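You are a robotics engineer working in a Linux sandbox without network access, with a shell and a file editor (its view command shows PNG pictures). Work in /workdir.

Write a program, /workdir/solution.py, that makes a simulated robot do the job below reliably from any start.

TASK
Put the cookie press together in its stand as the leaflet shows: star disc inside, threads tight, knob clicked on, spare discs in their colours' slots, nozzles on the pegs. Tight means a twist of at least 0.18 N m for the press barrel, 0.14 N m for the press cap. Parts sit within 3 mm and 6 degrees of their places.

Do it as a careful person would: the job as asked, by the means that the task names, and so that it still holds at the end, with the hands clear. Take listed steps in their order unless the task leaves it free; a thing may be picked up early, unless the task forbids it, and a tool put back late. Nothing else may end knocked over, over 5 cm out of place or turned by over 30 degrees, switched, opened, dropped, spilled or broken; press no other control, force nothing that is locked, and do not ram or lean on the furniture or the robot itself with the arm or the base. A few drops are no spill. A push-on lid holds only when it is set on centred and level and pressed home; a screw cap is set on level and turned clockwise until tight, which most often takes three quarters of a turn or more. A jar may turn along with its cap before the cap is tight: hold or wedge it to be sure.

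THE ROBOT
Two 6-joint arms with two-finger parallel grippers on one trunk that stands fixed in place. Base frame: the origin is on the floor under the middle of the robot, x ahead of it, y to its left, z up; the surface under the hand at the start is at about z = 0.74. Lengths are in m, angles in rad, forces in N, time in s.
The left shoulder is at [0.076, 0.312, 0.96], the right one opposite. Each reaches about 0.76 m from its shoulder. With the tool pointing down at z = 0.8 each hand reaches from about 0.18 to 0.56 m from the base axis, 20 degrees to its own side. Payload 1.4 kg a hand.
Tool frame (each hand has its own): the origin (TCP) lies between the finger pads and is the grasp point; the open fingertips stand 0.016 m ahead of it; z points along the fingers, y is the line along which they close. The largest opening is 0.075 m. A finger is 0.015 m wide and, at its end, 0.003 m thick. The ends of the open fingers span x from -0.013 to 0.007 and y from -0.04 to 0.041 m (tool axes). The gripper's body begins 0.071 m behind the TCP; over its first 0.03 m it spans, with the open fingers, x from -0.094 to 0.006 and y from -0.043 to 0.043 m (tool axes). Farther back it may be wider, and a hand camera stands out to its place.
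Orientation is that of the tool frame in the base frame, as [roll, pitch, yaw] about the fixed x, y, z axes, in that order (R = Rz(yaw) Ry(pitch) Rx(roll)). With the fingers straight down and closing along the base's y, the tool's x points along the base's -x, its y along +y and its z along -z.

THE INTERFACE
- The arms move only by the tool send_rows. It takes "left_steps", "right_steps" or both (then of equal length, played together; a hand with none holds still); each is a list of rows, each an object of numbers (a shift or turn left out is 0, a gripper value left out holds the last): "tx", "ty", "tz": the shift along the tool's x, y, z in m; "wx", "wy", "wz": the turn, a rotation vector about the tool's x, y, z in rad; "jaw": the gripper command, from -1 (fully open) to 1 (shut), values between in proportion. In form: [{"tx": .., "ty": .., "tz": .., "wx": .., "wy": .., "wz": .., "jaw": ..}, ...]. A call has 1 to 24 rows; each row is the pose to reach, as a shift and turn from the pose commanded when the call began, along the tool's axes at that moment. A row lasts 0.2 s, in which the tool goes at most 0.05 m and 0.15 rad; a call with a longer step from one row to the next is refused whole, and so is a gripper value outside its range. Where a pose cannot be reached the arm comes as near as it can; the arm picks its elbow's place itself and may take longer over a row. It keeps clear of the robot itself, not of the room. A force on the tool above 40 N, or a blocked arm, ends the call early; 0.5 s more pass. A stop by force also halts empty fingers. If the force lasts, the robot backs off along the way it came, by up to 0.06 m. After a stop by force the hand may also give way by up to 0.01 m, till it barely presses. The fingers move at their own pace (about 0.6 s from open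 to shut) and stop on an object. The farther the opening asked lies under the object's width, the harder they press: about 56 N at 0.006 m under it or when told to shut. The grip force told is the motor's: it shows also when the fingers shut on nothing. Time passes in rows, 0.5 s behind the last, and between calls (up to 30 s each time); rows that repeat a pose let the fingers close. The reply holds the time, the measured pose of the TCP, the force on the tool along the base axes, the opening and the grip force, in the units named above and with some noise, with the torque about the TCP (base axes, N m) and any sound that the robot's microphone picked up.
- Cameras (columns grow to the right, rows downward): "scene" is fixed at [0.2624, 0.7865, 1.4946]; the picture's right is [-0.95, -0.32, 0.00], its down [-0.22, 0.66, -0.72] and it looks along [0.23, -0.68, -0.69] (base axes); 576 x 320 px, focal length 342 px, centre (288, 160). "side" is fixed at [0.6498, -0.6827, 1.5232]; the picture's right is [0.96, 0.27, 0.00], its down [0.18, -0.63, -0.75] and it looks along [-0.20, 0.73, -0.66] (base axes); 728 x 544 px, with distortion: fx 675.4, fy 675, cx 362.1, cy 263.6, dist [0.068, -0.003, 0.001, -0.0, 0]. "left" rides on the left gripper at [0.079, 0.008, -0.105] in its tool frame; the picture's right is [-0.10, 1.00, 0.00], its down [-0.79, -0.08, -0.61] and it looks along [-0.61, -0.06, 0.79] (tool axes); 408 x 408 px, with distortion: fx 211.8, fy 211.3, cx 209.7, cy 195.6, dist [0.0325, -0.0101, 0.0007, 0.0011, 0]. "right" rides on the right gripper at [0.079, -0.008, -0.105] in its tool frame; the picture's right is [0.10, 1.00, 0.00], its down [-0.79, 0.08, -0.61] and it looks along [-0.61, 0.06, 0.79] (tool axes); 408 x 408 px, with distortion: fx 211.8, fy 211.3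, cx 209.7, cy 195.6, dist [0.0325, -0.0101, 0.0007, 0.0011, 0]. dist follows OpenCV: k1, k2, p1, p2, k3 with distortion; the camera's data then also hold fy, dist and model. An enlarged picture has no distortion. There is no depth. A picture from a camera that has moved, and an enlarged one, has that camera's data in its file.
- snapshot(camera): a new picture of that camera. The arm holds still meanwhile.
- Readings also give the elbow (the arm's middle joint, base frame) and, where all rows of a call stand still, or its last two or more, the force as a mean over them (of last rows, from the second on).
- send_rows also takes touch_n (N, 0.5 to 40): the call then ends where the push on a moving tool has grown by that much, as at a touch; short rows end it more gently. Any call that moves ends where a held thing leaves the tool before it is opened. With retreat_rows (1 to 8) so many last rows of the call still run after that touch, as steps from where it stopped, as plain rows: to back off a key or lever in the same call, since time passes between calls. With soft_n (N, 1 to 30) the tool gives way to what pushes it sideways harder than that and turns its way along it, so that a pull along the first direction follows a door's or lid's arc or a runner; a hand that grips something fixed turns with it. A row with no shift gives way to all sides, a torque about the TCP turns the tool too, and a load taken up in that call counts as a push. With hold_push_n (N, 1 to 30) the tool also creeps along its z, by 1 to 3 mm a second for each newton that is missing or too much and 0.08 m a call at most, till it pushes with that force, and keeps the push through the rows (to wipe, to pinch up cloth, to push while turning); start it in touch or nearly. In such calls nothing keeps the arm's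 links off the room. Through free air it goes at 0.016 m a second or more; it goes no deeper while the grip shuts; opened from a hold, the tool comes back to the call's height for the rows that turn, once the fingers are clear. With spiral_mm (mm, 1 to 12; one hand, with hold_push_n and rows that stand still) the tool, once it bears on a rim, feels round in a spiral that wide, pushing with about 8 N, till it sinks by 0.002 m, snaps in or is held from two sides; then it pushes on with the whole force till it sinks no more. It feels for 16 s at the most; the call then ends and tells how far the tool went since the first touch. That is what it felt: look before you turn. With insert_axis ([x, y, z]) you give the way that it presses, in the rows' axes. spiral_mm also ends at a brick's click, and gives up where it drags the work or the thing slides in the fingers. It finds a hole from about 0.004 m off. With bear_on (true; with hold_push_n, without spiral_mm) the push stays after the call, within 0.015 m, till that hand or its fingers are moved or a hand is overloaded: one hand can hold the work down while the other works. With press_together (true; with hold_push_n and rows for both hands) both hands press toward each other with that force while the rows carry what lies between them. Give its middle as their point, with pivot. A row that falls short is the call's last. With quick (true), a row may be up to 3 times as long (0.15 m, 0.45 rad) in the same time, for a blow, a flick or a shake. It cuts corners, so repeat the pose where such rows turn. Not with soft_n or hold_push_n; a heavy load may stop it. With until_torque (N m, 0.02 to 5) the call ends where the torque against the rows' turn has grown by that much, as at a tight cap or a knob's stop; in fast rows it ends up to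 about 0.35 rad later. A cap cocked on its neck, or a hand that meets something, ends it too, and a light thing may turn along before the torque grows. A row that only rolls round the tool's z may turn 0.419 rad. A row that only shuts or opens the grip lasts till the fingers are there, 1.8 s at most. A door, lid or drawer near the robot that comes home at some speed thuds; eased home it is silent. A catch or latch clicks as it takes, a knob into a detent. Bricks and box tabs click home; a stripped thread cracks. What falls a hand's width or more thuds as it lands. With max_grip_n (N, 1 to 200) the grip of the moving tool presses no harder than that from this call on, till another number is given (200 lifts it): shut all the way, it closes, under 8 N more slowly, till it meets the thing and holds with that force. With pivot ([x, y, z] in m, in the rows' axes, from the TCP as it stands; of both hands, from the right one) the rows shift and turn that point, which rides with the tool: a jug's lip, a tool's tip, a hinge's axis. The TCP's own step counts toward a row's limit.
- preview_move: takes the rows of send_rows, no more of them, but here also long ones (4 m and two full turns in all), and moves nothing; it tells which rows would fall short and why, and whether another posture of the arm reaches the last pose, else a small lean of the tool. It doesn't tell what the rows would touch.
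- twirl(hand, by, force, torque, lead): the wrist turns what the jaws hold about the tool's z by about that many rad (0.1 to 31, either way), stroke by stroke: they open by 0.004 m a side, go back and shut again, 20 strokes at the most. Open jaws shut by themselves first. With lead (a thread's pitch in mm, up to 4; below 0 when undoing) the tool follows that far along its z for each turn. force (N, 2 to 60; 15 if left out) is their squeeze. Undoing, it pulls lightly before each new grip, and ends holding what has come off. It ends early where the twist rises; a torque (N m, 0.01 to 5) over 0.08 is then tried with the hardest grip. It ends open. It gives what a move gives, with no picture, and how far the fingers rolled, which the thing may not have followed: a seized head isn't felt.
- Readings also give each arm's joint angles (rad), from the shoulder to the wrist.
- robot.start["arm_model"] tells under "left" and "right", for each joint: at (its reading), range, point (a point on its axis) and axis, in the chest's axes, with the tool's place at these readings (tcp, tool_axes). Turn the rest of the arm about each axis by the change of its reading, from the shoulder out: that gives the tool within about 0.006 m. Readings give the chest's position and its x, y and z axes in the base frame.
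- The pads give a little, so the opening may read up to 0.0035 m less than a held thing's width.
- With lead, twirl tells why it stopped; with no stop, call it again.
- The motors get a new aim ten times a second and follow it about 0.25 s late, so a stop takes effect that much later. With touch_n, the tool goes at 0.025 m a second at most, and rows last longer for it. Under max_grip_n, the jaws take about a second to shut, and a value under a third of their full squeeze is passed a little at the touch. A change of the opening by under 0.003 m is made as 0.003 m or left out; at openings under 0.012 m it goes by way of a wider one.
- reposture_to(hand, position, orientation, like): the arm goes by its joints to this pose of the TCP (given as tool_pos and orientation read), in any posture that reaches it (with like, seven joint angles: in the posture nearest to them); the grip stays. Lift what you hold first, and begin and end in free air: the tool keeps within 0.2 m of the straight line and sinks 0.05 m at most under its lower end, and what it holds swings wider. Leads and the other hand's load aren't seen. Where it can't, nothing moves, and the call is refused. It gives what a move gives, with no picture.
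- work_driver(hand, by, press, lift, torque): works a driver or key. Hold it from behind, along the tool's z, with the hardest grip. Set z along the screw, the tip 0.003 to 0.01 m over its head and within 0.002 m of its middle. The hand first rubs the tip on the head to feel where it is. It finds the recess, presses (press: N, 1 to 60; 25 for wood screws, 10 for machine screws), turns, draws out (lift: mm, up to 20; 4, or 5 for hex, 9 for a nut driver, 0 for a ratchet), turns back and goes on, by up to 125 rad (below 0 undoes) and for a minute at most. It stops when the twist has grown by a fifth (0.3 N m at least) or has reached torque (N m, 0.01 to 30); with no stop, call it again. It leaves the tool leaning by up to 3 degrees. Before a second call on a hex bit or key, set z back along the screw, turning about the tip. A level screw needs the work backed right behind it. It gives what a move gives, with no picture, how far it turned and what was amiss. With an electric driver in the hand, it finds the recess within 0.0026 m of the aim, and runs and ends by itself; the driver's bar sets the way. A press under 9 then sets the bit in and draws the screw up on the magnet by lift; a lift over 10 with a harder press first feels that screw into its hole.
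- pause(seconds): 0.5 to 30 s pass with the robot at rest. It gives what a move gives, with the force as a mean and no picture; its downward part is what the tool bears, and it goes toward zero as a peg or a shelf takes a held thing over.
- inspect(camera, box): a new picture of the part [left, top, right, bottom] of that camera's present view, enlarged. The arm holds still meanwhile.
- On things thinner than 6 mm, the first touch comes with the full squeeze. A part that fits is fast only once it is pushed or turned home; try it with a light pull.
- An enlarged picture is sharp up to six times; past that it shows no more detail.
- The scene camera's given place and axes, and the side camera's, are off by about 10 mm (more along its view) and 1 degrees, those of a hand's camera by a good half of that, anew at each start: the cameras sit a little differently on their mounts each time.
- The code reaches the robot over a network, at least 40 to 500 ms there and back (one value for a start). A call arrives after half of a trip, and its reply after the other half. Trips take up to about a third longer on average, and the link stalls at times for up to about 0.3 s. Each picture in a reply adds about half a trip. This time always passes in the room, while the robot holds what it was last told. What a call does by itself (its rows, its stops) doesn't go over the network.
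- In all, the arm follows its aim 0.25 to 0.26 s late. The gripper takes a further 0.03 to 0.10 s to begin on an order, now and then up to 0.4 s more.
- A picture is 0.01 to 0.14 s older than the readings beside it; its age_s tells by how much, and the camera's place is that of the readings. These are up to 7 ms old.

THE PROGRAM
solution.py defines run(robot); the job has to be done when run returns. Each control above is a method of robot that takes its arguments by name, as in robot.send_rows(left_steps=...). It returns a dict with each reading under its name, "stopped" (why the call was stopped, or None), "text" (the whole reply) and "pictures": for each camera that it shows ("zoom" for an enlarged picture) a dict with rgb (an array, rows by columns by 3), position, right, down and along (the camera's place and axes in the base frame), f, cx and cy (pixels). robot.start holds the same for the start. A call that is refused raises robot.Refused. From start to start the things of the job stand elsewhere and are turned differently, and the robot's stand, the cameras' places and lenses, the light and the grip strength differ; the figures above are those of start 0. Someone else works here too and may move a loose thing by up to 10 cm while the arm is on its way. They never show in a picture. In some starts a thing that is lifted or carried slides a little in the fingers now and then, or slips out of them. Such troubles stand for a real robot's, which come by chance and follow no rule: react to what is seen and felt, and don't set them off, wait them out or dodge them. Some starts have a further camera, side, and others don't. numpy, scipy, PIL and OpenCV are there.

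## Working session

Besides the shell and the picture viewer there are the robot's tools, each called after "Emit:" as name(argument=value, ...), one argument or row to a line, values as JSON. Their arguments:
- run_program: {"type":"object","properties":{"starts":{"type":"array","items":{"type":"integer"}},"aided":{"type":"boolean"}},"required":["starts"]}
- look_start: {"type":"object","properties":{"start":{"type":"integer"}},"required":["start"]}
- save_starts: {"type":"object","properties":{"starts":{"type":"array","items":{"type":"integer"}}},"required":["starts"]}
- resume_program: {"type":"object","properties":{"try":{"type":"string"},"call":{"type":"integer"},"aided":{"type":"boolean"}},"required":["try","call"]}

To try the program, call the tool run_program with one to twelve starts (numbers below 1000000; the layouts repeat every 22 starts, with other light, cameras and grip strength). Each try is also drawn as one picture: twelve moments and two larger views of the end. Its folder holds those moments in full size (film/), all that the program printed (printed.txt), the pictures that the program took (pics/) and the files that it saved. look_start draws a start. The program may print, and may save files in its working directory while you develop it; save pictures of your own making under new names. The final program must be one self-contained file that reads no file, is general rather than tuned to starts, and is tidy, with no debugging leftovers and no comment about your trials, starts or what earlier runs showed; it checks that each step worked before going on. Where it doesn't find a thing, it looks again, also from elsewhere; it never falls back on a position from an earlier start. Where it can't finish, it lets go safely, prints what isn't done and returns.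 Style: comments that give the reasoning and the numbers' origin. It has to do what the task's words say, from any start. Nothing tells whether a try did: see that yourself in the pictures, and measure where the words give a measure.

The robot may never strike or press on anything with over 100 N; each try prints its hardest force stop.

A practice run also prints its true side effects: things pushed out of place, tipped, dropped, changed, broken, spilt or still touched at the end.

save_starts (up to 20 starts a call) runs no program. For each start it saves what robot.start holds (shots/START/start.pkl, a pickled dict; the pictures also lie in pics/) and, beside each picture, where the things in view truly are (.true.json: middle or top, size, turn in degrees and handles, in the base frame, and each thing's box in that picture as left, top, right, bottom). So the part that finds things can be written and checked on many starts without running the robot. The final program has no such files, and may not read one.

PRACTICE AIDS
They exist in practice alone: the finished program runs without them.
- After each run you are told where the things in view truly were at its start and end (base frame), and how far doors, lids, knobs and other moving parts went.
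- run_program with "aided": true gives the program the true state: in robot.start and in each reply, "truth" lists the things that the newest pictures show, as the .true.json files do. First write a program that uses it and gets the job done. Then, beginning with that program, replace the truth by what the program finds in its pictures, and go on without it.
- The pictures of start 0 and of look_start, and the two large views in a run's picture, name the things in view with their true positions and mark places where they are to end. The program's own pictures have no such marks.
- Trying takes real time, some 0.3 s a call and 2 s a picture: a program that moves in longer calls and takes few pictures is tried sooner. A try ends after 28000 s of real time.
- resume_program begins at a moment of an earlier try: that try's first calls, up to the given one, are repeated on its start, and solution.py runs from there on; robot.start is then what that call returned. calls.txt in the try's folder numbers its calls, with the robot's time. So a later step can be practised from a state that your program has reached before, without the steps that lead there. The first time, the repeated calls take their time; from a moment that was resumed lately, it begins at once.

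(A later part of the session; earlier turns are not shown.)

```bash
cd /workdir; cat src/40_bench.py src/45_calibration.py src/50_survey.py
```

```text
# --------------------------------------------------------------------------
# The bench: what stands where, and how the arms get about in it.
# --------------------------------------------------------------------------

# The robot's plinth and mast, and bounds beyond which the room may have walls.
SURROUNDINGS = Thing("surroundings", Shape([
    prism(rectangle(350, 900, -25), 0, 170), turned([(60, 170), (60, 900)]), prism(rectangle(500, 2000, 1150), 0, 900),
    *(prism(rectangle(2000, 500, 0, y), 0, 900) for y in (-1050, 1050))]), shift(z=TABLE))
# Until the parts are found, the hands keep above the tallest (the plunger on its board).
UNEXPLORED = Thing("unexplored", Shape([prism(rectangle(700, 1600, 650), 0, 140),
                                        prism(rectangle(300, 1600, 830), 0, 400)]), shift(z=TABLE))
TRANSIT_MARGIN = 18 * MM  # a moving hand trails its aim by about a centimetre


def joint_distance(a, b):
    """About how far the hand travels, in metres."""
    return np.linalg.norm((a - b) * (0.5, 0.5, 0.4, 0.25, 0.17, 0.1), axis=-1)


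def cheapest_path(costs, true_cost, patience):
    """Cheapest way from node 0 to node 1 and its cost; the guessed costs are checked only as needed."""
    checked = set()
    for _ in range(patience):
        totals, before = dijkstra(costs, indices=0, return_predecessors=True)
        if np.isinf(totals[1]):
            break
        path = [1]
        while path[0] != 0:
            path.insert(0, before[path[0]])
        for edge in sorted(set(zip(path, path[1:])) - checked, key=min):
            guess, costs[edge] = costs[edge], true_cost(*edge)
            checked.add(edge)
            if costs[edge] > guess + 0.02:
                break
        else:
            return path, totals[1]
    return [], np.inf


class Bench:
    def __init__(self, robot):
        readings = dict(robot.start)
        self.arms = [Arm(robot, side, readings) for side in ("left", "right")]
        self.things, self.explored = {}, False
        self.random = np.random.default_rng(0)

    def other(self, arm):
        return self.arms[arm is self.arms[0]]

    def around(self, *names):
        """All things but the named ones."""
        return [thing for name, thing in self.things.items() if name not in names]

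    def beside(self, name):
        """All that may hide the named thing, held parts too."""
        return [*self.around(name), *(load for load in self.loads() if load.name != name)]

    def loads(self):
        return [arm.load for arm in self.arms if arm.held]

    def obstacles(self, arm):
        other = self.other(arm)
        return [*self.around(), SURROUNDINGS, *other.body(), *([other.load] if other.held else []),
                *([] if self.explored else [UNEXPLORED])]

    def route(self, arm, goal, width):
        """Corners of a free joint path; the detours raise the hand at the shoulder."""
        ends = np.array([arm.q, goal])
        obstacles = self.obstacles(arm)
        room = arm.clearance(ends, width, obstacles, arm.held)

        def true_cost(i, j):
            line = np.linspace(nodes[i], nodes[j], int(lengths[i, j] / 0.012) + 3)
            # Near its ends, a path need not have more room than they have.
            wanted = (room - 1 * MM + 0.15 * joint_distance(line[:, None], ends)).min(1).clip(None, TRANSIT_MARGIN)
            lack = np.zeros(len(line))
            for k in (1, 2, 0):
                lack[k::3] = (wanted[k::3] - arm.clearance(line[k::3], width, obstacles, arm.held)).clip(0)
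                if (lack > 1 * MM + wanted.clip(0) / 2).any():
                    return np.inf
            return lengths[i, j] + 4 * MM * (lack.max() / MM) ** 2

        raised = np.vstack([ends - lift * np.eye(6)[1] for lift in (0.1, 0.22, 0.4)])
        for extra in (0, 12, 30):
            scattered = self.random.choice(raised, extra) + self.random.normal(0, 0.25, (extra, 6))
            nodes = np.vstack([raised, scattered, OUTER_LOOKOUT])
            fit = (arm.model.slack(nodes) > 0) & (arm.clearance(nodes, width, obstacles, arm.held) > 5 * MM)
            nodes = np.vstack([ends, nodes[fit]])
            lengths = joint_distance(nodes[:, None], nodes) + 0.02
            path, _ = cheapest_path(lengths.copy(), true_cost, 40 + 3 * extra)
            if path:
                return nodes[path]
        raise Setback(f"no free way for the {arm.side} arm")

    def go(self, arm, goal, width=None):
        """Move an arm through free air, opening or narrowing its fingers on the way."""
        if arm.model.slack(goal) < -0.05:
            raise Setback(f"the {arm.side} arm does not reach")
        if joint_distance(arm.q, goal) > 3 * MM or width is not None:
            arm.follow(self.route(arm, goal, max(arm.width, width or 0)), 0.045, width)

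    def park(self, arm):
        if joint_distance(arm.q, OUTER_LOOKOUT) > 0.03:
            self.go(arm, OUTER_LOOKOUT)

    def panorama(self, arm, posture):
        self.park(self.other(arm))
        self.go(arm, posture, None if arm.held else 0.0)  # shut fingers hide less
        arm.model.trim(np.eye(4))
        return arm.panorama([*self.other(arm).body(), *self.loads()])

    def viewpoints(self, arm, point, near, far, count=3000):
        """Postures in which a point lies in the half of the picture that the fingers leave free."""
        uniform = self.random.uniform
        cameras = (shift(*point) @ rz(uniform(-np.pi, np.pi, count)) @ ry(uniform(5, 65, count) * DEG)
                   @ shift(z=uniform(near, far, count)) @ rx(np.pi) @ rz(uniform(-np.pi, np.pi, count))
                   @ rx(-uniform(18, 26, count) * DEG) @ ry(uniform(-12, 12, count) * DEG))
        postures = arm.model.solve(cameras @ inverse(arm.model.mount))
        postures = postures[arm.model.slack(postures) > 0.08]
        return postures[arm.clearance(postures, OPEN, self.obstacles(arm), arm.held) > TRANSIT_MARGIN]


# --------------------------------------------------------------------------
# Calibration. The readings are off by degrees and the fits are good to half
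# a millimetre, so each arm is measured against the stand before it works.
# --------------------------------------------------------------------------

class Calibration:
    def __init__(self, bench):
        self.bench = bench
        self.sightings = {arm: [] for arm in bench.arms}

    def find_mount(self, arm):
        """Place the camera by the look of its own fingers."""
        fingers = Thing("fingers", finger_outline(arm.width), arm.tool)
        view = arm.look(carry(arm.tool, fingers.shape.edges[:, :3]), 8 * MM)
        view.blockers = []
        found = match([view], fingers, spread(5, 5, 0.5, 0.5))
        note("mount", arm.side, found.score, step_between(np.eye(4), inverse(arm.tool) @ found.thing.pose) / spread(1, 1, 1, 1))
        if found.score > 0.55:
            arm.model.mount = inverse(arm.model.skew) @ inverse(found.thing.pose) @ view.pose

    def add(self, arm, view, found):
        """Keep the stand's pose as the camera saw it, and how sure that is."""
        seen = inverse(view.pose) @ found.thing.pose @ shift(*STAND.middle)
        axes = np.kron(np.eye(2), view.pose[:3, :3])
        doubt = np.linalg.inv(axes.T @ found.information @ axes + np.diag(spread(20, 20, 5, 5) ** -2))
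        # The model leaves about 0.4 mm and 0.1 degrees at the camera unexplained.
        lever = about(-seen[:3, 3])
        doubt += lever * spread(0.4, 0.4, 0.1, 0.1) ** 2 @ lever.T
        self.sightings[arm].append((arm.q, seen, np.linalg.inv(np.linalg.cholesky(doubt))))

    def misfits(self, arm):
        if not self.sightings[arm]:
            return np.zeros((0, 6))
        q, seen, weight = map(np.array, zip(*self.sightings[arm]))
        expected = inverse(arm.model.camera(q)) @ self.bench.things["stand"].pose @ shift(*STAND.middle)
        return np.einsum("nij,nj->ni", weight, step_between(seen, expected))

    def fit(self):
        """Both arms' errors and the stand's place on the table, from all sightings."""
        arms, stand = self.bench.arms, self.bench.things["stand"]

        def residuals(guess):
            stand.pose = shift(*guess[:2] * 0.01, TABLE) @ rz(guess[2] * DEG)
            for arm, errors in zip(arms, guess[3:].reshape(2, -1)):
                arm.model.set_errors(errors * Kinematics.DOUBT)
            misfits = np.vstack([self.misfits(arm) for arm in arms])
            # A sighting that is far off was a false match, and counts less.
            return np.r_[guess[3:], (misfits / (1 + dot(misfits, misfits)[:, None] / 25) ** 0.35).ravel()]

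        guess = np.r_[stand.pose[:2, 3] / 0.01, heading(stand.pose) / DEG,
                      np.ravel([arm.model.errors / Kinematics.DOUBT for arm in arms])]
        residuals(least_squares(residuals, guess, method="lm", xtol=1e-4, ftol=1e-4).x)

    def sight(self, arm):
        """Look at the stand from where the arm is."""
        stand = self.bench.things["stand"]
        doubt = max(1.0, 5 * 0.6 ** len(self.sightings[arm]))
        view = arm.look(stand.corners, 12 * MM * doubt, others=self.bench.other(arm).body())
        found = match([view], stand, about(view.eye - stand.middle) * spread(3, 3, 0.9, 0.9) * doubt)
        found = match([view], found.thing, spread(3, 3, 2, 1))
        note("sight", arm.side, found.score, found.count, step_between(stand.pose, found.thing.pose) / spread(1, 1, 1, 1))
        if found.score > 0.45 and found.count > 150:
            self.add(arm, view, found)
            self.fit()

    def measure(self, arm):
        """Sight the stand from postures that differ as much as possible."""
        choice = self.bench.viewpoints(arm, self.bench.things["stand"].middle, 0.24, 0.45)
        tour = [arm.q]
        for _ in range(9):
            tour.append(choice[np.linalg.norm(choice[:, None] - tour, axis=2).min(1).argmax()])
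        tour[0] = OUTER_LOOKOUT
        while tour:
            self.bench.go(arm, tour.pop(joint_distance(np.array(tour), arm.q).argmin()))
            self.sight(arm)
        note("misfits", np.linalg.norm(self.misfits(arm), axis=1), arm.model.errors / np.r_[spread(1, 1, 1, 1), np.full(10, DEG), spread(1, 1, 1, 1)])

    def first_sight(self, arm):
        """Search a panorama for the stand, whose tilt and distance may seem well off."""
        for posture in (INNER_LOOKOUT, OUTER_LOOKOUT, (INNER_LOOKOUT + OUTER_LOOKOUT) / 2):
            view = self.bench.panorama(arm, posture)
            for guess in scan([view], "stand", STAND, (0,), 1)[:30]:
                freedom = np.c_[np.diag(spread(6, 6, 3, 4)), np.r_[0.05 * (view.eye - guess.middle), 0, 0, 0]]
                found = match([view], match([view], guess, freedom).thing, spread(3, 3, 2, 1))
                if found.score > SURE and found.count > 200:
                    note("first sight", found.score, found.count, found.thing.middle * 1000, heading(found.thing.pose) / DEG)
                    self.bench.things.setdefault("stand", found.thing)
                    self.add(arm, view, found)
                    return self.fit()
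        raise Setback("the stand is not to be seen")

    def run(self):
        """Measure each arm that has not yet had sightings enough."""
        arms = [arm for arm in self.bench.arms if len(self.sightings[arm]) < 8]
        for arm in arms:
            if not self.sightings[arm] and arm.width > OPEN / 2:
                self.find_mount(arm)
            self.bench.park(arm)
        for arm in arms:
            self.first_sight(arm)
            self.measure(arm)


# --------------------------------------------------------------------------
# Finding things: shapes are slid over the table in panoramas from both hands.
# --------------------------------------------------------------------------

REACH = ((0.24, 0.76), (-0.5, 0.68))  # the part of the table that is searched
COARSE, FINE = 9 * MM, 4 * MM  # pitch of the search for the furniture and for the parts
# Log of red over green, of blue over green, and of the brightness over the table's.
HUES = {"red": (0.9, -0.29, -1.3), "green": (-0.45, -0.75, -0.7), "blue": (-0.26, 0.14, -0.8),
        "yellow": (0.18, -0.9, 0.1), "wood": (0.17, -0.33, -0.2), "grey": (0.01, -0.1, 0), "black": (0, -0.06, -0.9)}
SURE, LIKELY = 0.66, 0.48  # credit of a find; a shape on the wrong thing gets about 0.3


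def grid(xs, ys):
    return np.array([(x, y, 0.0) for x in xs for y in ys])


def hues_at(view, points):
    red, green, blue = view.sample(view.project(points)[None])[0].T
    offsets = np.c_[red - green, blue - green, green - np.median(view.tones[::9, ::9, 1])][:, None] - [*HUES.values()]
    return np.array([*HUES])[np.linalg.norm(offsets * (1, 1, 0.35), axis=2).argmin(1)]  # shade counts little


def scan(views, name, shape, tilts, sides, others=()):
    """The likeliest places of a shape, the best first. Parts may also lie on the boards and the stand."""
    kind = KINDS.get(name)
    pitch = FINE if kind else COARSE
    # From one heading to the next, the shape's ends move by about two pitches.
    rests = [rz(turn - np.pi / sides) @ (resting(shape, tilt) if kind else np.eye(4)) for tilt in tilts
             for turn in np.arange(0, 2 * np.pi / (1 if tilt % 180 else sides), 2.4 * pitch / shape.radius)]
    slides = grid(*[pitch * np.arange(-7, 8)] * 2)
    slabs = [Thing(o.name, Shape(o.shape.solids[:1]), o.pose) for o in others if kind and o.name in ("stand", *BOARDS)]
    found = []
    for cell in grid(*(np.arange(low + 7 * pitch, high + 7 * pitch, 15 * pitch) for low, high in REACH)):
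        places = cell + slides + TABLE * UP
        for slab in slabs:
            places[slab.distance(places + 3 * MM * UP, 0.01) < 0, 2] = slab.corners[:, 2].max()
        free = np.all([other.distance(places + 5 * MM * UP, 0.01) > 0 for other in others], axis=0)
        shown = [free & view.shows(places + 0.015 * UP, others) for view in views]
        if kind and not any(np.isin(hues_at(view, places + 0.015 * UP)[seen], kind.colours).sum() > 3
                            for view, seen in zip(views, shown)):
            continue
        for rest in rests:
            hits, looks = np.zeros(len(places)), 0.5  # a place that one view alone shows counts less
            for view, seen in zip(views, shown):
                trace = Trace(view, Thing(name, shape, shift(*places[seen].mean(0)) @ rest)) if seen.any() else None
                if trace and trace.count > 10:
                    some = slice(None, None, trace.count // 45 + 1)
                    pixels = view.project(trace.points[some] + (places[seen] - places[seen].mean(0))[:, None])
                    hits[seen] += view.nearness(pixels, trace.sectors[some], 1.2 * pitch * trace.scale).mean(1)
                    looks = looks + seen
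            best = np.argmax(hits / looks)
            found.append(((hits / looks)[best], Thing(name, shape, shift(*places[best]) @ rest)))
    return [thing for _, thing in sorted(found, key=lambda entry: -entry[0])]


def distinct(things, count):
    """The first few things that are not just the same guess again."""
    kept = []
    for thing in things:
        if all(np.abs(thing.corners - other.corners).max() > 15 * MM for other in kept):
            kept.append(thing)
        if len(kept) == count:
            break
    return kept


def arrow_sense(view, barrel, others):
    """How much better the barrel's print fits with its arrow along z than against it, -1 to 1."""
    barrel = match([view], barrel, spread(1.5, 1.5, 1, 1), others).thing
    angle, z = np.meshgrid(np.arange(-120, 121, 2), np.arange(10, 75.1, 0.5))
    normals = rz(angle.ravel() * DEG + np.arctan2(*carry(inverse(barrel.pose), view.eye)[1::-1]))[:, :3, 0]
    points = carry(barrel.pose, (24 * normals + z.reshape(-1, 1) * UP) * MM)
    shown = (dot(rotate(barrel.pose, normals), unit(view.eye - points)) > 0.25) & view.shows(points, others)
    unrolled = view.sample(view.project(points).reshape(*z.shape, 2))[..., 1]
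    ink = cv2.morphologyEx(unrolled, cv2.MORPH_BLACKHAT, np.ones((25, 1))).clip(0, 0.4) * shown.reshape(z.shape)
    # The print: nine lines of a scale, long and short in turn, under a triangle.
    line = (z - 22.7) / 4.2
    scale = (np.abs(line - line.round().clip(0, 8)) < 0.13) & (np.abs(angle) < 29 - 14 * (line.round() % 2))
    triangle = (z > 61) & (np.abs(angle) < 1.8 * (70.5 - z))
    stamp = cv2.GaussianBlur(np.float32(0.7 * scale + triangle), (0, 0), 1)[4:-4, 44:-44]
    along, against = (cv2.matchTemplate(ink, way, cv2.TM_CCOEFF_NORMED).max() for way in (stamp, stamp[::-1].copy()))
    note("arrow", along, against)
    return along - against if max(along, against) > 0.55 else 0.0


class Survey:
    LEVEL = spread(7, 0.3, 0.1, 3)  # freedom of a thing that can only slide on the table

    def __init__(self, bench):
        self.bench, self.views = bench, []

    def credit(self, thing, others):
        """How well the panoramas bear a thing out; each may be off by a millimetre."""
        if any(other.shape is thing.shape and np.linalg.norm(other.middle - thing.middle) < 0.012 for other in others):
            return 0.0
        matches = [match([view], thing, spread(1, 1, 1, 1), others) for view in self.views]
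        credit = sum(found.score * found.count for found in matches) / (sum(found.count for found in matches) + 5)
        credit *= min(sum(Trace(view, thing, others).share for view in self.views) / 1.1, 1)  # a glimpse proves little
        if thing.name not in KINDS:
            return credit
        colours, skin = KINDS[thing.name].colours, carry(thing.pose, thing.shape.skin)
        hues = np.concatenate([hues_at(view, 0.85 * skin + 0.15 * thing.middle)[view.shows(skin, [thing, *others])]
                               for view in self.views])
        # A wrong colour rules a part out, and a colour that no other part has speaks for it.
        return min(2 * np.isin(hues, colours).sum() / (len(hues) + 1), 1) * (credit + 0.15 * (len(colours) == 1))

    def best_of(self, guesses, freedom):
        """The credit of the guess that fits best, and that guess fitted."""
        ranks = [(0.0, None)]
        for guess in guesses:
            others = self.bench.around(guess.name)
            thing = match(self.views, guess, freedom, others).thing
            sunk = guess.corners[:, 2].min() - thing.corners[:, 2].min()  # into what it should lie on
            ranks.append((self.credit(thing, others) - 0.03 * max(sunk / MM - 4, 0), thing))
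        note("  guesses", np.sort([rank[0] for rank in ranks[1:]])[::-1] * 100)
        return max(ranks, key=lambda rank: rank[0])

    def find(self, name, shape, hints, rests, sides, freedom):
        """Try where a thing was or should be, then search for it. Returns the best guess and its credit."""
        last = [self.bench.things.pop(name).pose] if name in self.bench.things else []
        best = self.best_of([Thing(name, shape, pose) for pose in (*last, *hints)], freedom)
        for tilts in rests:
            if best[0] < SURE:
                guesses = distinct(scan(self.views, name, shape, tilts, sides, self.bench.around()), 8)
                best = max(best, self.best_of(guesses, freedom), key=lambda rank: rank[0])
        if best[0] > LIKELY:
            self.bench.things[name] = best[1]
        note("found", name, best[0], best[1] and (best[1].middle * 1000), best[1] and best[1].axis * 10)
        return best

    def register(self, view):
        """Mend a panorama's pose by the stand, if that shows in it."""
        stand = self.bench.things["stand"]
        freedom = about(view.eye - stand.middle) * spread(0.7, 0.7, 0.2, 0.2)
        found = match([view], stand, freedom, self.bench.around("stand"))
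        if found.score > LIKELY:
            view.pose = stand.pose @ inverse(found.thing.pose) @ view.pose
        return view

    def look_round(self):
        """Take new panoramas, and find in them what the hands have to keep clear of."""
        bench, self.views = self.bench, []
        for arm in bench.arms:
            bench.park(arm)
        bench.explored = False
        self.views = [bench.panorama(arm, q) for arm in bench.arms for q in (INNER_LOOKOUT, OUTER_LOOKOUT)]
        if self.find("stand", STAND, [], [(0,)], 1, self.LEVEL)[0] < LIKELY:
            raise Setback("the stand is not to be seen")
        self.views = [self.register(view) for view in self.views]
        self.find("leaflet", LEAFLET, [], [(0,)], 4, self.LEVEL)  # it faces the robot, to be read
        for name in BOARDS:
            self.find(name, PLAIN_BOARD, [], [(0,)], 4, self.LEVEL)
        # The slotted board is the one, and lies the way, in which its holders show.
        holders = [Thing(name, HOLDERS, bench.things[name].pose @ rz(turn * DEG))
                   for name in BOARDS if name in bench.things for turn in (0, 90, 180, 270)]
        for thing in sorted(holders, key=lambda thing: self.credit(thing, []))[-1:]:
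            bench.things[thing.name] = Thing(thing.name, SLOTTED_BOARD, thing.pose)

    def look_closer(self, point):
        """Add a panorama of a spot, from near by and from a new side."""
        arm = self.bench.arms[int(point[1] < 0)]
        choice = self.bench.viewpoints(arm, point, 0.25, 0.4)
        if len(choice):
            sights = unit(arm.model.camera(choice)[:, :3, 3] - point)
            likeness = np.max([sights @ unit(view.eye - point) for view in self.views], axis=0)
            self.views.append(self.register(self.bench.panorama(arm, choice[likeness.argmin()])))

    def find_part(self, name, seat):
        kind = KINDS[name]
        hints = [seat, *(board.pose @ rack for board in self.bench.around() for rack in RACKS
                         if board.shape is SLOTTED_BOARD and kind.shape is DISC)]
        for enough in (0.58, 0.52, LIKELY, 0):
            credit, guess = self.find(name, kind.shape, hints, kind.rests, kind.sides, spread(3, 2, 5, 6))
            if credit >= enough:
                break
            # With no clue, look behind the tall things: at the far side, left and right.
            self.look_closer(guess.middle if credit > 0.4 else np.array([0.6, 0.25 * (-1) ** len(self.views), TABLE]))
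            hints += [guess.pose] if guess else []

    def find_towel(self):
        """The towel has no fixed shape; it is what lies between the blue stripes."""
        self.bench.things.pop("towel", None)
        points = grid(*(np.arange(low - 0.05, high + 0.05, 6 * MM) for low, high in REACH)) + (TABLE + 0.02) * UP
        stripes = []
        for view in self.views:
            blue = points[view.frames(points) & (hues_at(view, points) == "blue")]
            stripes.append(blue[view.shows(view.drop(view.project(blue), TABLE + 1 * MM), self.bench.around())])
        stripes = np.vstack(stripes)[:, :2]
        apart = np.linalg.norm(stripes[:, None] - stripes, axis=2)
        stripes = stripes[((apart < 0.012).sum(1) > 5) & ((apart < 0.15).sum(1) > len(stripes) / 4)]  # no strays
        if len(stripes) > 50:
            self.bench.things["towel"] = Thing("towel", Shape([prism(stripes / MM, 0, 50)]), shift(z=TABLE))
```

```bash
cd /workdir; cat src/60_planner.py src/65_eyes.py src/70_hands.py
```

```text
# --------------------------------------------------------------------------
# Planning. Most places can be reached only with a leaning hand, and a part
# may lie the wrong way round. So the way of a part is searched for among all
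# its grips, with stops on the table and passes from hand to hand.
# Costs are in units of one such change of grip.
# --------------------------------------------------------------------------

STANDOFF = shift(z=-40 * MM)  # a hand comes and goes along its fingers
NOTCH = 8 * DEG  # a thread is turned in such steps, so that its stop is felt in time


def stances(arm, tools, opening, obstacles):
    """Postures for some tool poses, and their costs for want of reach and room."""
    there, before, above = (arm.model.solve(poses) for poses in (tools, tools @ STANDOFF, shift(z=0.03) @ tools))
    slack = np.min([arm.model.slack(q) for q in (there, before, above)], axis=0)
    room, fit = np.ones(len(tools)), slack > 0.03
    for q in (there, before):
        if fit.any():
            room[fit] = np.minimum(room[fit], arm.clearance(q[fit], opening, obstacles))
            fit &= room > -2 * MM
    costs = ((0.25 - slack) / 0.2).clip(0) ** 2 + ((4 * MM - room) / (3.5 * MM)).clip(0) ** 2
    # Among equals, take the one with the most to spare. An upright hand sees and presses best.
    costs += 0.1 * (1 - slack.clip(0, 1)) + 0.1 * np.abs(tools[:, 2, 1]) + 0.4 * (1 + tools[:, 2, 2])
    return there, np.where(fit, costs, np.inf)


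@dataclass(eq=False)
class Hold:
    arm: Arm
    grip: Grip


class Planner:
    def __init__(self, bench):
        self.bench = bench

    def stance(self, hold, thing, nearby=0.0):
        """The best posture in which to hold a thing where it is, and its cost."""
        tools = thing.pose @ KINDS[thing.name].turns @ hold.grip.tool
        postures, costs = stances(hold.arm, tools, hold.grip.opening, [*self.bench.around(thing.name), thing, SURROUNDINGS])
        best = np.argmin(costs + nearby * np.nan_to_num(joint_distance(postures, hold.arm.q)))
        return postures[best], costs[best]

    def sweep(self, thing, grips):
        """An arm and its tool's poses, half a notch apart, for a long and easy clockwise stroke."""
        count, options = round(2 * np.pi / NOTCH), []
        for arm, grip in itertools.product(self.bench.arms, grips):
            tools = thing.pose @ rz(-np.arange(3 * count) * NOTCH / 2) @ grip.tool
            postures, costs = stances(arm, tools[:2 * count:2], OPEN, [*self.bench.around(), SURROUNDINGS])
            for notches in (6, 10, 14):
                spans = (np.arange(count)[:, None] + np.arange(notches + 1)) % count
                moves = np.nan_to_num(np.abs(np.diff(postures[spans], axis=1)))
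                # The less the big joints move, the less their friction jerks the part.
                totals = costs[spans].max(1) + 7 / notches + 2.5 * moves[..., :3].sum(2).mean(1) + 9 * (moves.max((1, 2)) > 0.5)
                first = totals.argmin()
                options.append((totals[first], arm, tools[2 * first:2 * (first + notches) + 1]))
        cost, arm, tools = min(options, key=lambda option: option[0])
        note("sweep", cost, arm.side, len(tools), angle_between(tools[0, :3, 2], -UP) / DEG)
        if np.isinf(cost):
            raise Setback(f"no hand can turn the {thing.name}")
        return arm, tools

    @cached_property
    def offers(self):
        """For each arm, easy postures with the hand in the free air between the arms."""
        random, count = self.bench.random, 30000
        tools = shift(*random.uniform((0.3, -0.15, TABLE + 0.14), (0.5, 0.15, TABLE + 0.3), (count, 3)).T)
        tools[:, :3, :3] = Rotation.random(count, random).as_matrix()
        postures = {arm: arm.model.solve(tools) for arm in self.bench.arms}
        return {arm: q[arm.model.slack(q) > 0.2] for arm, q in postures.items()}

    def meeting(self, name, giver, taker):
        """Postures of both arms for passing a part, or None."""
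        part = Thing(name, KINDS[name].shape, shift(z=2))
        hand = [part, *(link for width in (giver.grip.width, giver.grip.opening)
                        for link in hand_at(part.pose @ giver.grip.tool, width))]
        grips = KINDS[name].turns @ taker.grip.tool
        room, apart = (np.min([room_about(link.shape, part.pose @ grips @ link.pose, things)
                               for link in hand_at(np.eye(4), width)], axis=0)
                       for width, things in ((taker.grip.opening, hand), (taker.grip.width, hand[1:])))
        grips = grips[(room > 3 * MM) & (apart > max(5 * MM, apart.max() - 2 * MM))][:6]
        if not len(grips):
            return None
        offers = self.offers[giver.arm]
        tools = giver.arm.model.tool(offers)[:, None] @ inverse(giver.grip.tool) @ grips
        postures = np.stack([taker.arm.model.solve(tools @ back) for back in (np.eye(4), STANDOFF)], axis=2)
        slack = np.minimum(taker.arm.model.slack(postures).min(2), giver.arm.model.slack(offers)[:, None])
        things = [*self.bench.around(name), SURROUNDINGS]
        for i, j in zip(*np.unravel_index(np.argsort(-slack, axis=None)[:12], slack.shape)):
            links = giver.arm.body(offers[i])[3:]
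            if (slack[i, j] > 0.15 and giver.arm.clearance(offers[i:i + 1], OPEN, things) > TRANSIT_MARGIN
                    and taker.arm.clearance(postures[i, j], OPEN, things + links).min() > TRANSIT_MARGIN):
                return offers[i], postures[i, j, 0]
        return None

    def stops(self, name):
        """The part set down on the barest spots before each arm and between them."""
        kind, stops = KINDS[name], []
        for side in (0.22, 0, -0.22):
            spots = np.array([(x, side + y, TABLE) for x in np.arange(0.27, 0.45, 0.015)
                              for y in np.arange(-0.09, 0.1, 0.015)])
            room = np.min([thing.distance(spots + 5 * MM * UP, 0.1) for thing in self.bench.around(name)], axis=0)
            best = np.argmax(room - 0.2 * np.hypot(spots[:, 0] - 0.4 + 0.05 * (side == 0), spots[:, 1] - side))
            for tilt in kind.steady if room[best] > kind.shape.radius else ():
                stops += [Thing(name, kind.shape, shift(*spots[best]) @ rz(turn * DEG) @ resting(kind.shape, tilt))
                          for turn in range(0, 360, 45 if tilt else 360)]
        return stops

    def plan(self, start, seat):
        """The holds and stops that bring a part from a place, or out of a hold, to its seat."""
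        kind = KINDS[seat.name]
        holds = [Hold(arm, grip) for arm in self.bench.arms for grip in kind.grips]
        nodes = [start, seat, *holds, *self.stops(seat.name)]
        held = [i for i, node in enumerate(nodes) if isinstance(node, Hold)]
        tools = np.array([kind.turns @ nodes[i].grip.tool for i in held])
        left = np.array([nodes[i].arm is self.bench.arms[0] for i in held])

        # First guess the costs, without the obstacles. Hands meet best from opposite sides.
        costs = np.full((len(nodes), len(nodes)), np.inf)
        facing = np.einsum("ik,jnk->ijn", tools[:, 0, :3, 2], tools[:, :, :3, 2]).min(2)
        costs[np.ix_(held, held)] = np.where((left[:, None] != left) & (facing < 0.2), 1.7 + 0.4 * facing, np.inf)
        for i in set(range(len(nodes))) - set(held):
            for arm, own in zip(self.bench.arms, (left, ~left)):
                guesses = stances(arm, (nodes[i].pose @ tools[own]).reshape(-1, 4, 4), PLAY, [])[1]
                costs[i, np.compress(own, held)] = guesses.reshape(own.sum(), -1).min(1)
        costs = np.minimum(costs, costs.T)
        # A part that is laid on its side may roll, so standing it up is better.
        fees = np.array([node.grip.cost if isinstance(node, Hold) else 1.4 - 0.4 * node.axis[2] for node in nodes])
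        fees[1] = 0

        def true_cost(i, j):
            if i in held and j in held:
                return fees[j] + costs[i, j] if self.meeting(seat.name, nodes[i], nodes[j]) else np.inf
            return fees[j] + self.stance(*(nodes[k] for k in sorted((i, j), key=lambda k: k not in held)))[1]

        path, cost = cheapest_path(costs + fees, true_cost, 500)
        return [nodes[i] for i in path[1:]], cost


# --------------------------------------------------------------------------
# Close looks, to guide the hands.
# --------------------------------------------------------------------------

class Eyes:
    def __init__(self, bench):
        self.bench = bench

    def spot(self, arms, thing, freedom, margin=8 * MM, points=None):
        """Look at a thing from where the arms are. Returns it at its fitted pose."""
        points = thing.corners if points is None else points
        views = [arm.look(points, margin, others=self.bench.other(arm).body()) for arm in arms]
        found = match(views, thing, freedom, self.bench.beside(thing.name))
        note("spot", thing.name, len(arms), found.score, found.count, step_between(thing.pose, found.thing.pose) / spread(1, 1, 1, 1), thing=found.thing, views=len(arms))
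        if found.score < 0.4:
            raise Setback(f"the {thing.name} is not where it should be")
        return found.thing

    def check_load(self, arm, arms=None):
        """See how the part sits in the fingers; it can slide and pivot between the pads."""
        load = arm.load
        wobble = 4 if load.shape is DISC and arm.width > 0.02 else 1.5  # a disc held by its rim
        freedom = np.kron(np.eye(2), arm.tool[:3, :3]) * np.r_[3 * MM, 1 * MM, 3 * MM, np.radians([wobble, 6, wobble])]
        load = self.spot(arms or [arm], load, about(carry(arm.tool, PADS) - load.middle) @ freedom)
        arm.held = load.at(inverse(arm.tool) @ load.pose)

    def register(self, arm, point):
        """Trim an arm's model so that it sees the stand, near a point, right where it is."""
        stand = self.bench.things["stand"]
        point = np.r_[point[:2], stand.middle[2]]
        arm.model.trim(np.eye(4))
        seen = self.spot([arm], stand, about(point - stand.middle) * spread(2.5, 2, 0.4, 0.6), 0.08, point[None])
        arm.model.trim(stand.pose @ inverse(seen.pose))

    def watching(self, thing):
        """The arms whose cameras have a thing in near view."""
        return [arm for arm in self.bench.arms
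                if np.linalg.norm(arm.field().eye - thing.middle) < 0.37 and arm.field().frames(thing.middle, 15)]

    def watch(self, helper, thing, postures=()):
        """Bring a camera to look at a thing, crosswise to the other arm's and clear of its postures."""
        other, point = self.bench.other(helper), thing.middle - 0.025 * UP
        choice = self.bench.viewpoints(helper, point, 0.22, 0.34, 8000)
        choice = choice[helper.clearance(choice, OPEN, [link for q in postures for link in other.body(q)]) > TRANSIT_MARGIN]
        eyes = helper.model.camera(choice)[:, :3, 3]
        crosswise = np.abs(np.cross(unit(eyes - point), unit(other.field().eye - point))[:, 2])
        merit = crosswise - np.linalg.norm(eyes - point, axis=1) - 0.3 * joint_distance(choice, helper.q)
        shortlist = np.argsort(-merit)[:120:3]
        for i in shortlist:
            blockers = [*other.body(), *self.bench.around(thing.name)]
            merit[i] -= 2 * np.any([blocker.hides(eyes[i], thing.corners) for blocker in blockers], axis=0).mean()
        if len(shortlist):
            self.bench.go(helper, choice[shortlist[merit[shortlist].argmax()]], 0.0)

    def examine(self, name):
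        """Measure a part on the stand with both cameras."""
        thing = self.bench.things[name]
        for arm in self.bench.arms:
            if arm not in self.watching(thing):
                self.watch(arm, thing)
        for arm in self.watching(thing):
            self.register(arm, thing.middle)
        self.bench.things[name] = self.spot(self.watching(thing), thing, spread(1.5, 3, 3, 3))
        return self.bench.things[name]


# --------------------------------------------------------------------------
# Handling: taking, passing, lowering, pressing and screwing.
# --------------------------------------------------------------------------

LIGHT, FIRM = 4, 34  # N to seat a loose part, and at most for a push fit (they take up to 25)


def hold_of(arm):
    return Hold(arm, Grip(inverse(arm.held.pose), arm.width))


class Hands:
    def __init__(self, bench, planner, eyes):
        self.bench, self.planner, self.eyes = bench, planner, eyes

    def close_on(self, hold, thing, tool):
        """Come up to a part, see where it is, and shut the fingers on it."""
        arm, grip, kind = hold.arm, hold.grip, KINDS[thing.name]
        self.bench.go(arm, arm.model.solve(tool @ STANDOFF), grip.opening)
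        for short, stride, doubt in ((25 * MM, 8 * MM, spread(5, 2.5, 2, 5)), (0, 4 * MM, spread(1.5, 1.5, 1, 1))):
            seen = displaced(thing, kind.offset(thing, self.eyes.spot([arm], thing, doubt, 12 * MM)))
            thing, tool = seen, seen.pose @ inverse(thing.pose) @ tool
            if np.linalg.norm(step_between(arm.tool, tool)[3:]) > 2.5 * DEG:
                arm.follow(np.array([arm.q, arm.model.solve(tool @ STANDOFF)]), 0.015)
            if arm.creep(tool @ shift(z=-short), PADS, tool[:3, 2], stride) > 4 * MM:
                raise Setback(f"the fingers met something at the {thing.name}")
        arm.grip(kind.squeeze)
        note("gripped", arm.width, grip.width, arm.reading("gripper_force"))
        if not max(grip.width - 4.5 * MM, EMPTY) < arm.width < grip.width + 2.5 * MM:
            arm.release(grip.opening)
            raise Setback(f"the fingers missed the {thing.name}")
        arm.held = thing.at(inverse(tool) @ thing.pose)

    def seize(self, hold, thing):
        self.bench.park(self.bench.other(hold.arm))
        hold.arm.model.trim(np.eye(4))
        self.close_on(hold, thing, hold.arm.model.tool(self.planner.stance(hold, thing)[0]))
        del self.bench.things[thing.name]

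    def take(self, hold, thing):
        self.seize(hold, thing)
        hold.arm.glide(0.03 * UP, PADS)
        self.eyes.check_load(hold.arm)

    def let_go(self, arm):
        """Open the fingers a little and draw them back."""
        arm.relax()
        if arm.held and not self.bench.other(arm).held:
            self.bench.things[arm.held.name] = arm.load
        arm.release(min(arm.width + PLAY, OPEN))
        arm.glide(rotate(arm.tool, STANDOFF[:3, 3]), PADS)

    def pass_over(self, giver, taker):
        self.bench.park(taker.arm)
        postures = self.planner.meeting(giver.arm.held.name, giver, taker)
        self.bench.go(giver.arm, postures[0])
        grip = inverse(giver.arm.model.tool(postures[0]) @ giver.arm.held.pose) @ taker.arm.model.tool(postures[1])
        self.eyes.check_load(giver.arm)
        self.close_on(taker, giver.arm.load, giver.arm.load.pose @ grip)
        self.let_go(giver.arm)
        self.bench.park(giver.arm)
        self.eyes.check_load(taker.arm)

    def set_down(self, arm, target):
        self.bench.park(self.bench.other(arm))
        tool = arm.model.tool(self.planner.stance(hold_of(arm), target)[0])
        self.bench.go(arm, arm.model.solve(shift(z=0.02) @ tool))
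        arm.creep(shift(z=-6 * MM) @ tool, PADS, -UP)
        self.let_go(arm)

    def show_barrel(self, arm):
        """Turn the held barrel about before the other camera, till its arrow is seen."""
        helper, offers = self.bench.other(arm), self.planner.offers[arm]
        offers, seen_from = offers[self.bench.random.permutation(len(offers))[:200]], [np.zeros(3)]
        for _ in range(8):
            self.eyes.watch(helper, arm.load)
            view = helper.look(arm.load.corners, 10 * MM, others=arm.body())
            sense = arrow_sense(view, match([view], arm.load, spread(3, 3, 2, 2)).thing, [])
            if sense:
                arm.held = arm.held if sense > 0 else upended(arm.held)
                return
            seen_from.append(unit(carry(inverse(arm.load.pose), view.eye)))
            free = offers[arm.clearance(offers, OPEN, self.bench.obstacles(arm), arm.held) > TRANSIT_MARGIN]
            sights = unit(carry(inverse(arm.model.tool(free) @ arm.held.pose), view.eye))
            self.bench.go(arm, free[((sights @ np.transpose(seen_from)).max(1) + np.abs(sights[:, 2])).argmin()])
        raise Setback("the barrel's arrow is not to be seen")

    def line_up(self, arm, goal, entry, guides):
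        """Hold the part just over where it goes in. Returns the tool's goal and the part's leading point."""
        self.bench.park(self.bench.other(arm))
        posture, _ = self.planner.stance(hold_of(arm), goal)
        self.bench.go(arm, arm.model.solve(shift(z=entry + 0.018) @ arm.model.tool(posture)))
        self.eyes.watch(self.bench.other(arm), arm.load, [arm.q, posture])
        lowest = np.r_[goal.middle[:2], goal.corners[:, 2].min()]
        watchers = self.eyes.watching(arm.load)
        for attempt in range(4):
            for watcher in watchers if attempt == 0 else [arm]:
                self.eyes.register(watcher, goal.middle)
            if attempt == 0:  # the parts that it meets have some play
                sways = [self.eyes.spot(watchers, guide, spread(1, 1, 1, 2)).pose @ inverse(guide.pose) for guide in guides]
                aside = (np.mean([carry(sway, lowest + entry * UP) for sway in sways or [np.eye(4)]], 0) - lowest) * (1, 1, 0)
            self.eyes.check_load(arm, watchers)
            step = KINDS[goal.name].offset(arm.load, goal.at(shift(*aside) @ goal.pose))
            tool = displaced(arm.load, step).pose @ inverse(arm.held.pose)
            point = carry(inverse(tool), lowest + aside)
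            note("askew", step / spread(1, 1, 1, 1), aside / MM, tr(goal.name))
            if np.linalg.norm(step[3:]) > (1.3 + 0.5 * attempt) * DEG:
                self.bench.go(arm, arm.model.solve(shift(z=entry + 0.012) @ tool))
            elif attempt and np.linalg.norm(arm.miss(tool, point)[:2]) < 1 * MM:
                break
            arm.creep(shift(z=entry + 3 * MM) @ tool, point, -UP, 8 * MM, 0.8 * MM)
        return tool, point

    def press(self, arm, tool, point, most, snaps):
        """Push the part straight down from where it is, the harder the more it sticks.

        Returns whether it got home: with a snap, or to a standstill at its goal.
        """
        tool = shift(*-arm.miss(tool, point)[:2]) @ tool
        push, stuck, left, home = 0, 0, -arm.miss(tool, point)[2], False
        while push <= most and left > -6 * MM and not home:
            path = arm.model.solve(shift(z=-arm.miss(tool, point)[2] - np.array([0, 3 * MM])) @ tool)
            arm.send(arm.paced(np.array([arm.aim, leading(path)[0] + arm.strain(path[1], push, point)]), 0.01))
            before, left = left, FLEX * push - arm.miss(tool, point)[2]
            note("  push", push, left / MM, -arm.miss(tool, point) / MM, step_between(tool, arm.tool)[3:] / DEG, arm.reading("wrist_force"))
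            stuck = stuck + 1 if before - left < 1 * MM else 0
            push += 2 if stuck else -1 if before - left > 6 * MM and push else 0
            home = "snap" in arm.sounds if snaps else left < 2.5 * MM and stuck > 1 or left < -4 * MM
        arm.send(arm.paced(np.array([arm.aim, arm.model.solve(shift(z=left) @ tool)]), 0.01))
        return home

    def lower(self, arm, tool, point, seat):
        """Lower the part into its seat; where it catches on a rim, feel round for the way in."""
        arm.sounds = ""
        for radius in (0, 2 * MM, 3.5 * MM):
            if radius:
                angles, swell = np.arange(25) * np.pi / 4, np.sin(np.linspace(0, np.pi, 25)).clip(0) ** 0.5
                sway = shift(radius * swell * np.cos(angles), radius * swell * np.sin(angles), -arm.miss(tool, point)[2])
                path = arm.model.solve(sway @ tool)
                arm.send(leading(path) + arm.strain(path[0], 3, point))
            arm.creep(shift(z=min(seat.guided * MM, -arm.miss(tool, point)[2])) @ tool, point, -UP)
            if self.press(arm, tool, point, seat.push, seat.snaps):
                return True
        return False

    def stroke(self, arm, path, limit=np.inf):
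        """Turn notch by notch till the twist passes a limit. Returns the twists read."""
        twists = []
        while len(twists) < len(path) // 2 and max(twists, default=0) <= limit:
            notch = path[2 * len(twists):][:3]
            arm.send(leading(notch) + arm.strain(notch[0], 2 * np.isfinite(limit), PADS))  # 2 N make the thread take
            twists.append(arm.reading("torque")[2])
            note("  twist", twists[-1], arm.miss(arm.model.tool(notch[2]), PADS) / MM, arm.reading("wrist_force"))
        return twists

    def screw(self, thing, grips, twist):
        """Turn a part clockwise, stroke by stroke, till it resists with a twist."""
        arm, tools = self.planner.sweep(thing, grips)
        self.bench.park(self.bench.other(arm))
        self.bench.go(arm, arm.model.solve(tools[0] @ STANDOFF), OPEN)
        limit, resisted = None, False
        for _ in range(int(1000 * DEG / (len(tools) // 2 * NOTCH)) + 4):  # both threads take two turns
            seen = self.eyes.spot([arm], thing, spread(2, 2, 1.5, 0.1))
            path = arm.model.solve(shift(*seen.middle - thing.middle) @ tools)
            arm.creep(arm.model.tool(path[0]), PADS, tools[0, :3, 2], 8 * MM)
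            if limit is None:
                # A stroke with open fingers shows what the joints' friction adds to the
                # reading. The reading is good to 0.05 N m; go twice that beyond.
                twists = self.stroke(arm, path)
                limit = np.median(twists) + twist + 0.1
                note("free", np.array(twists) * 10)
            else:
                arm.grip(30)
                twists = self.stroke(arm, path, limit)
                note("stroke", np.array(twists) * 10, limit, arm.width, fresh(arm, thing.name, "ring"))
                # A jerk may fake the stop; the true one is met again after a new grip.
                if resisted and twists[-1] > limit:
                    return self.let_go(arm)
                resisted = twists[-1] > limit
                if resisted:
                    arm.relax()
                arm.release(OPEN)
            arm.follow(np.vstack([arm.q, path[:2 * len(twists):4][::-1]]), 0.04)
        raise Setback(f"the {thing.name} does not get tight")
```

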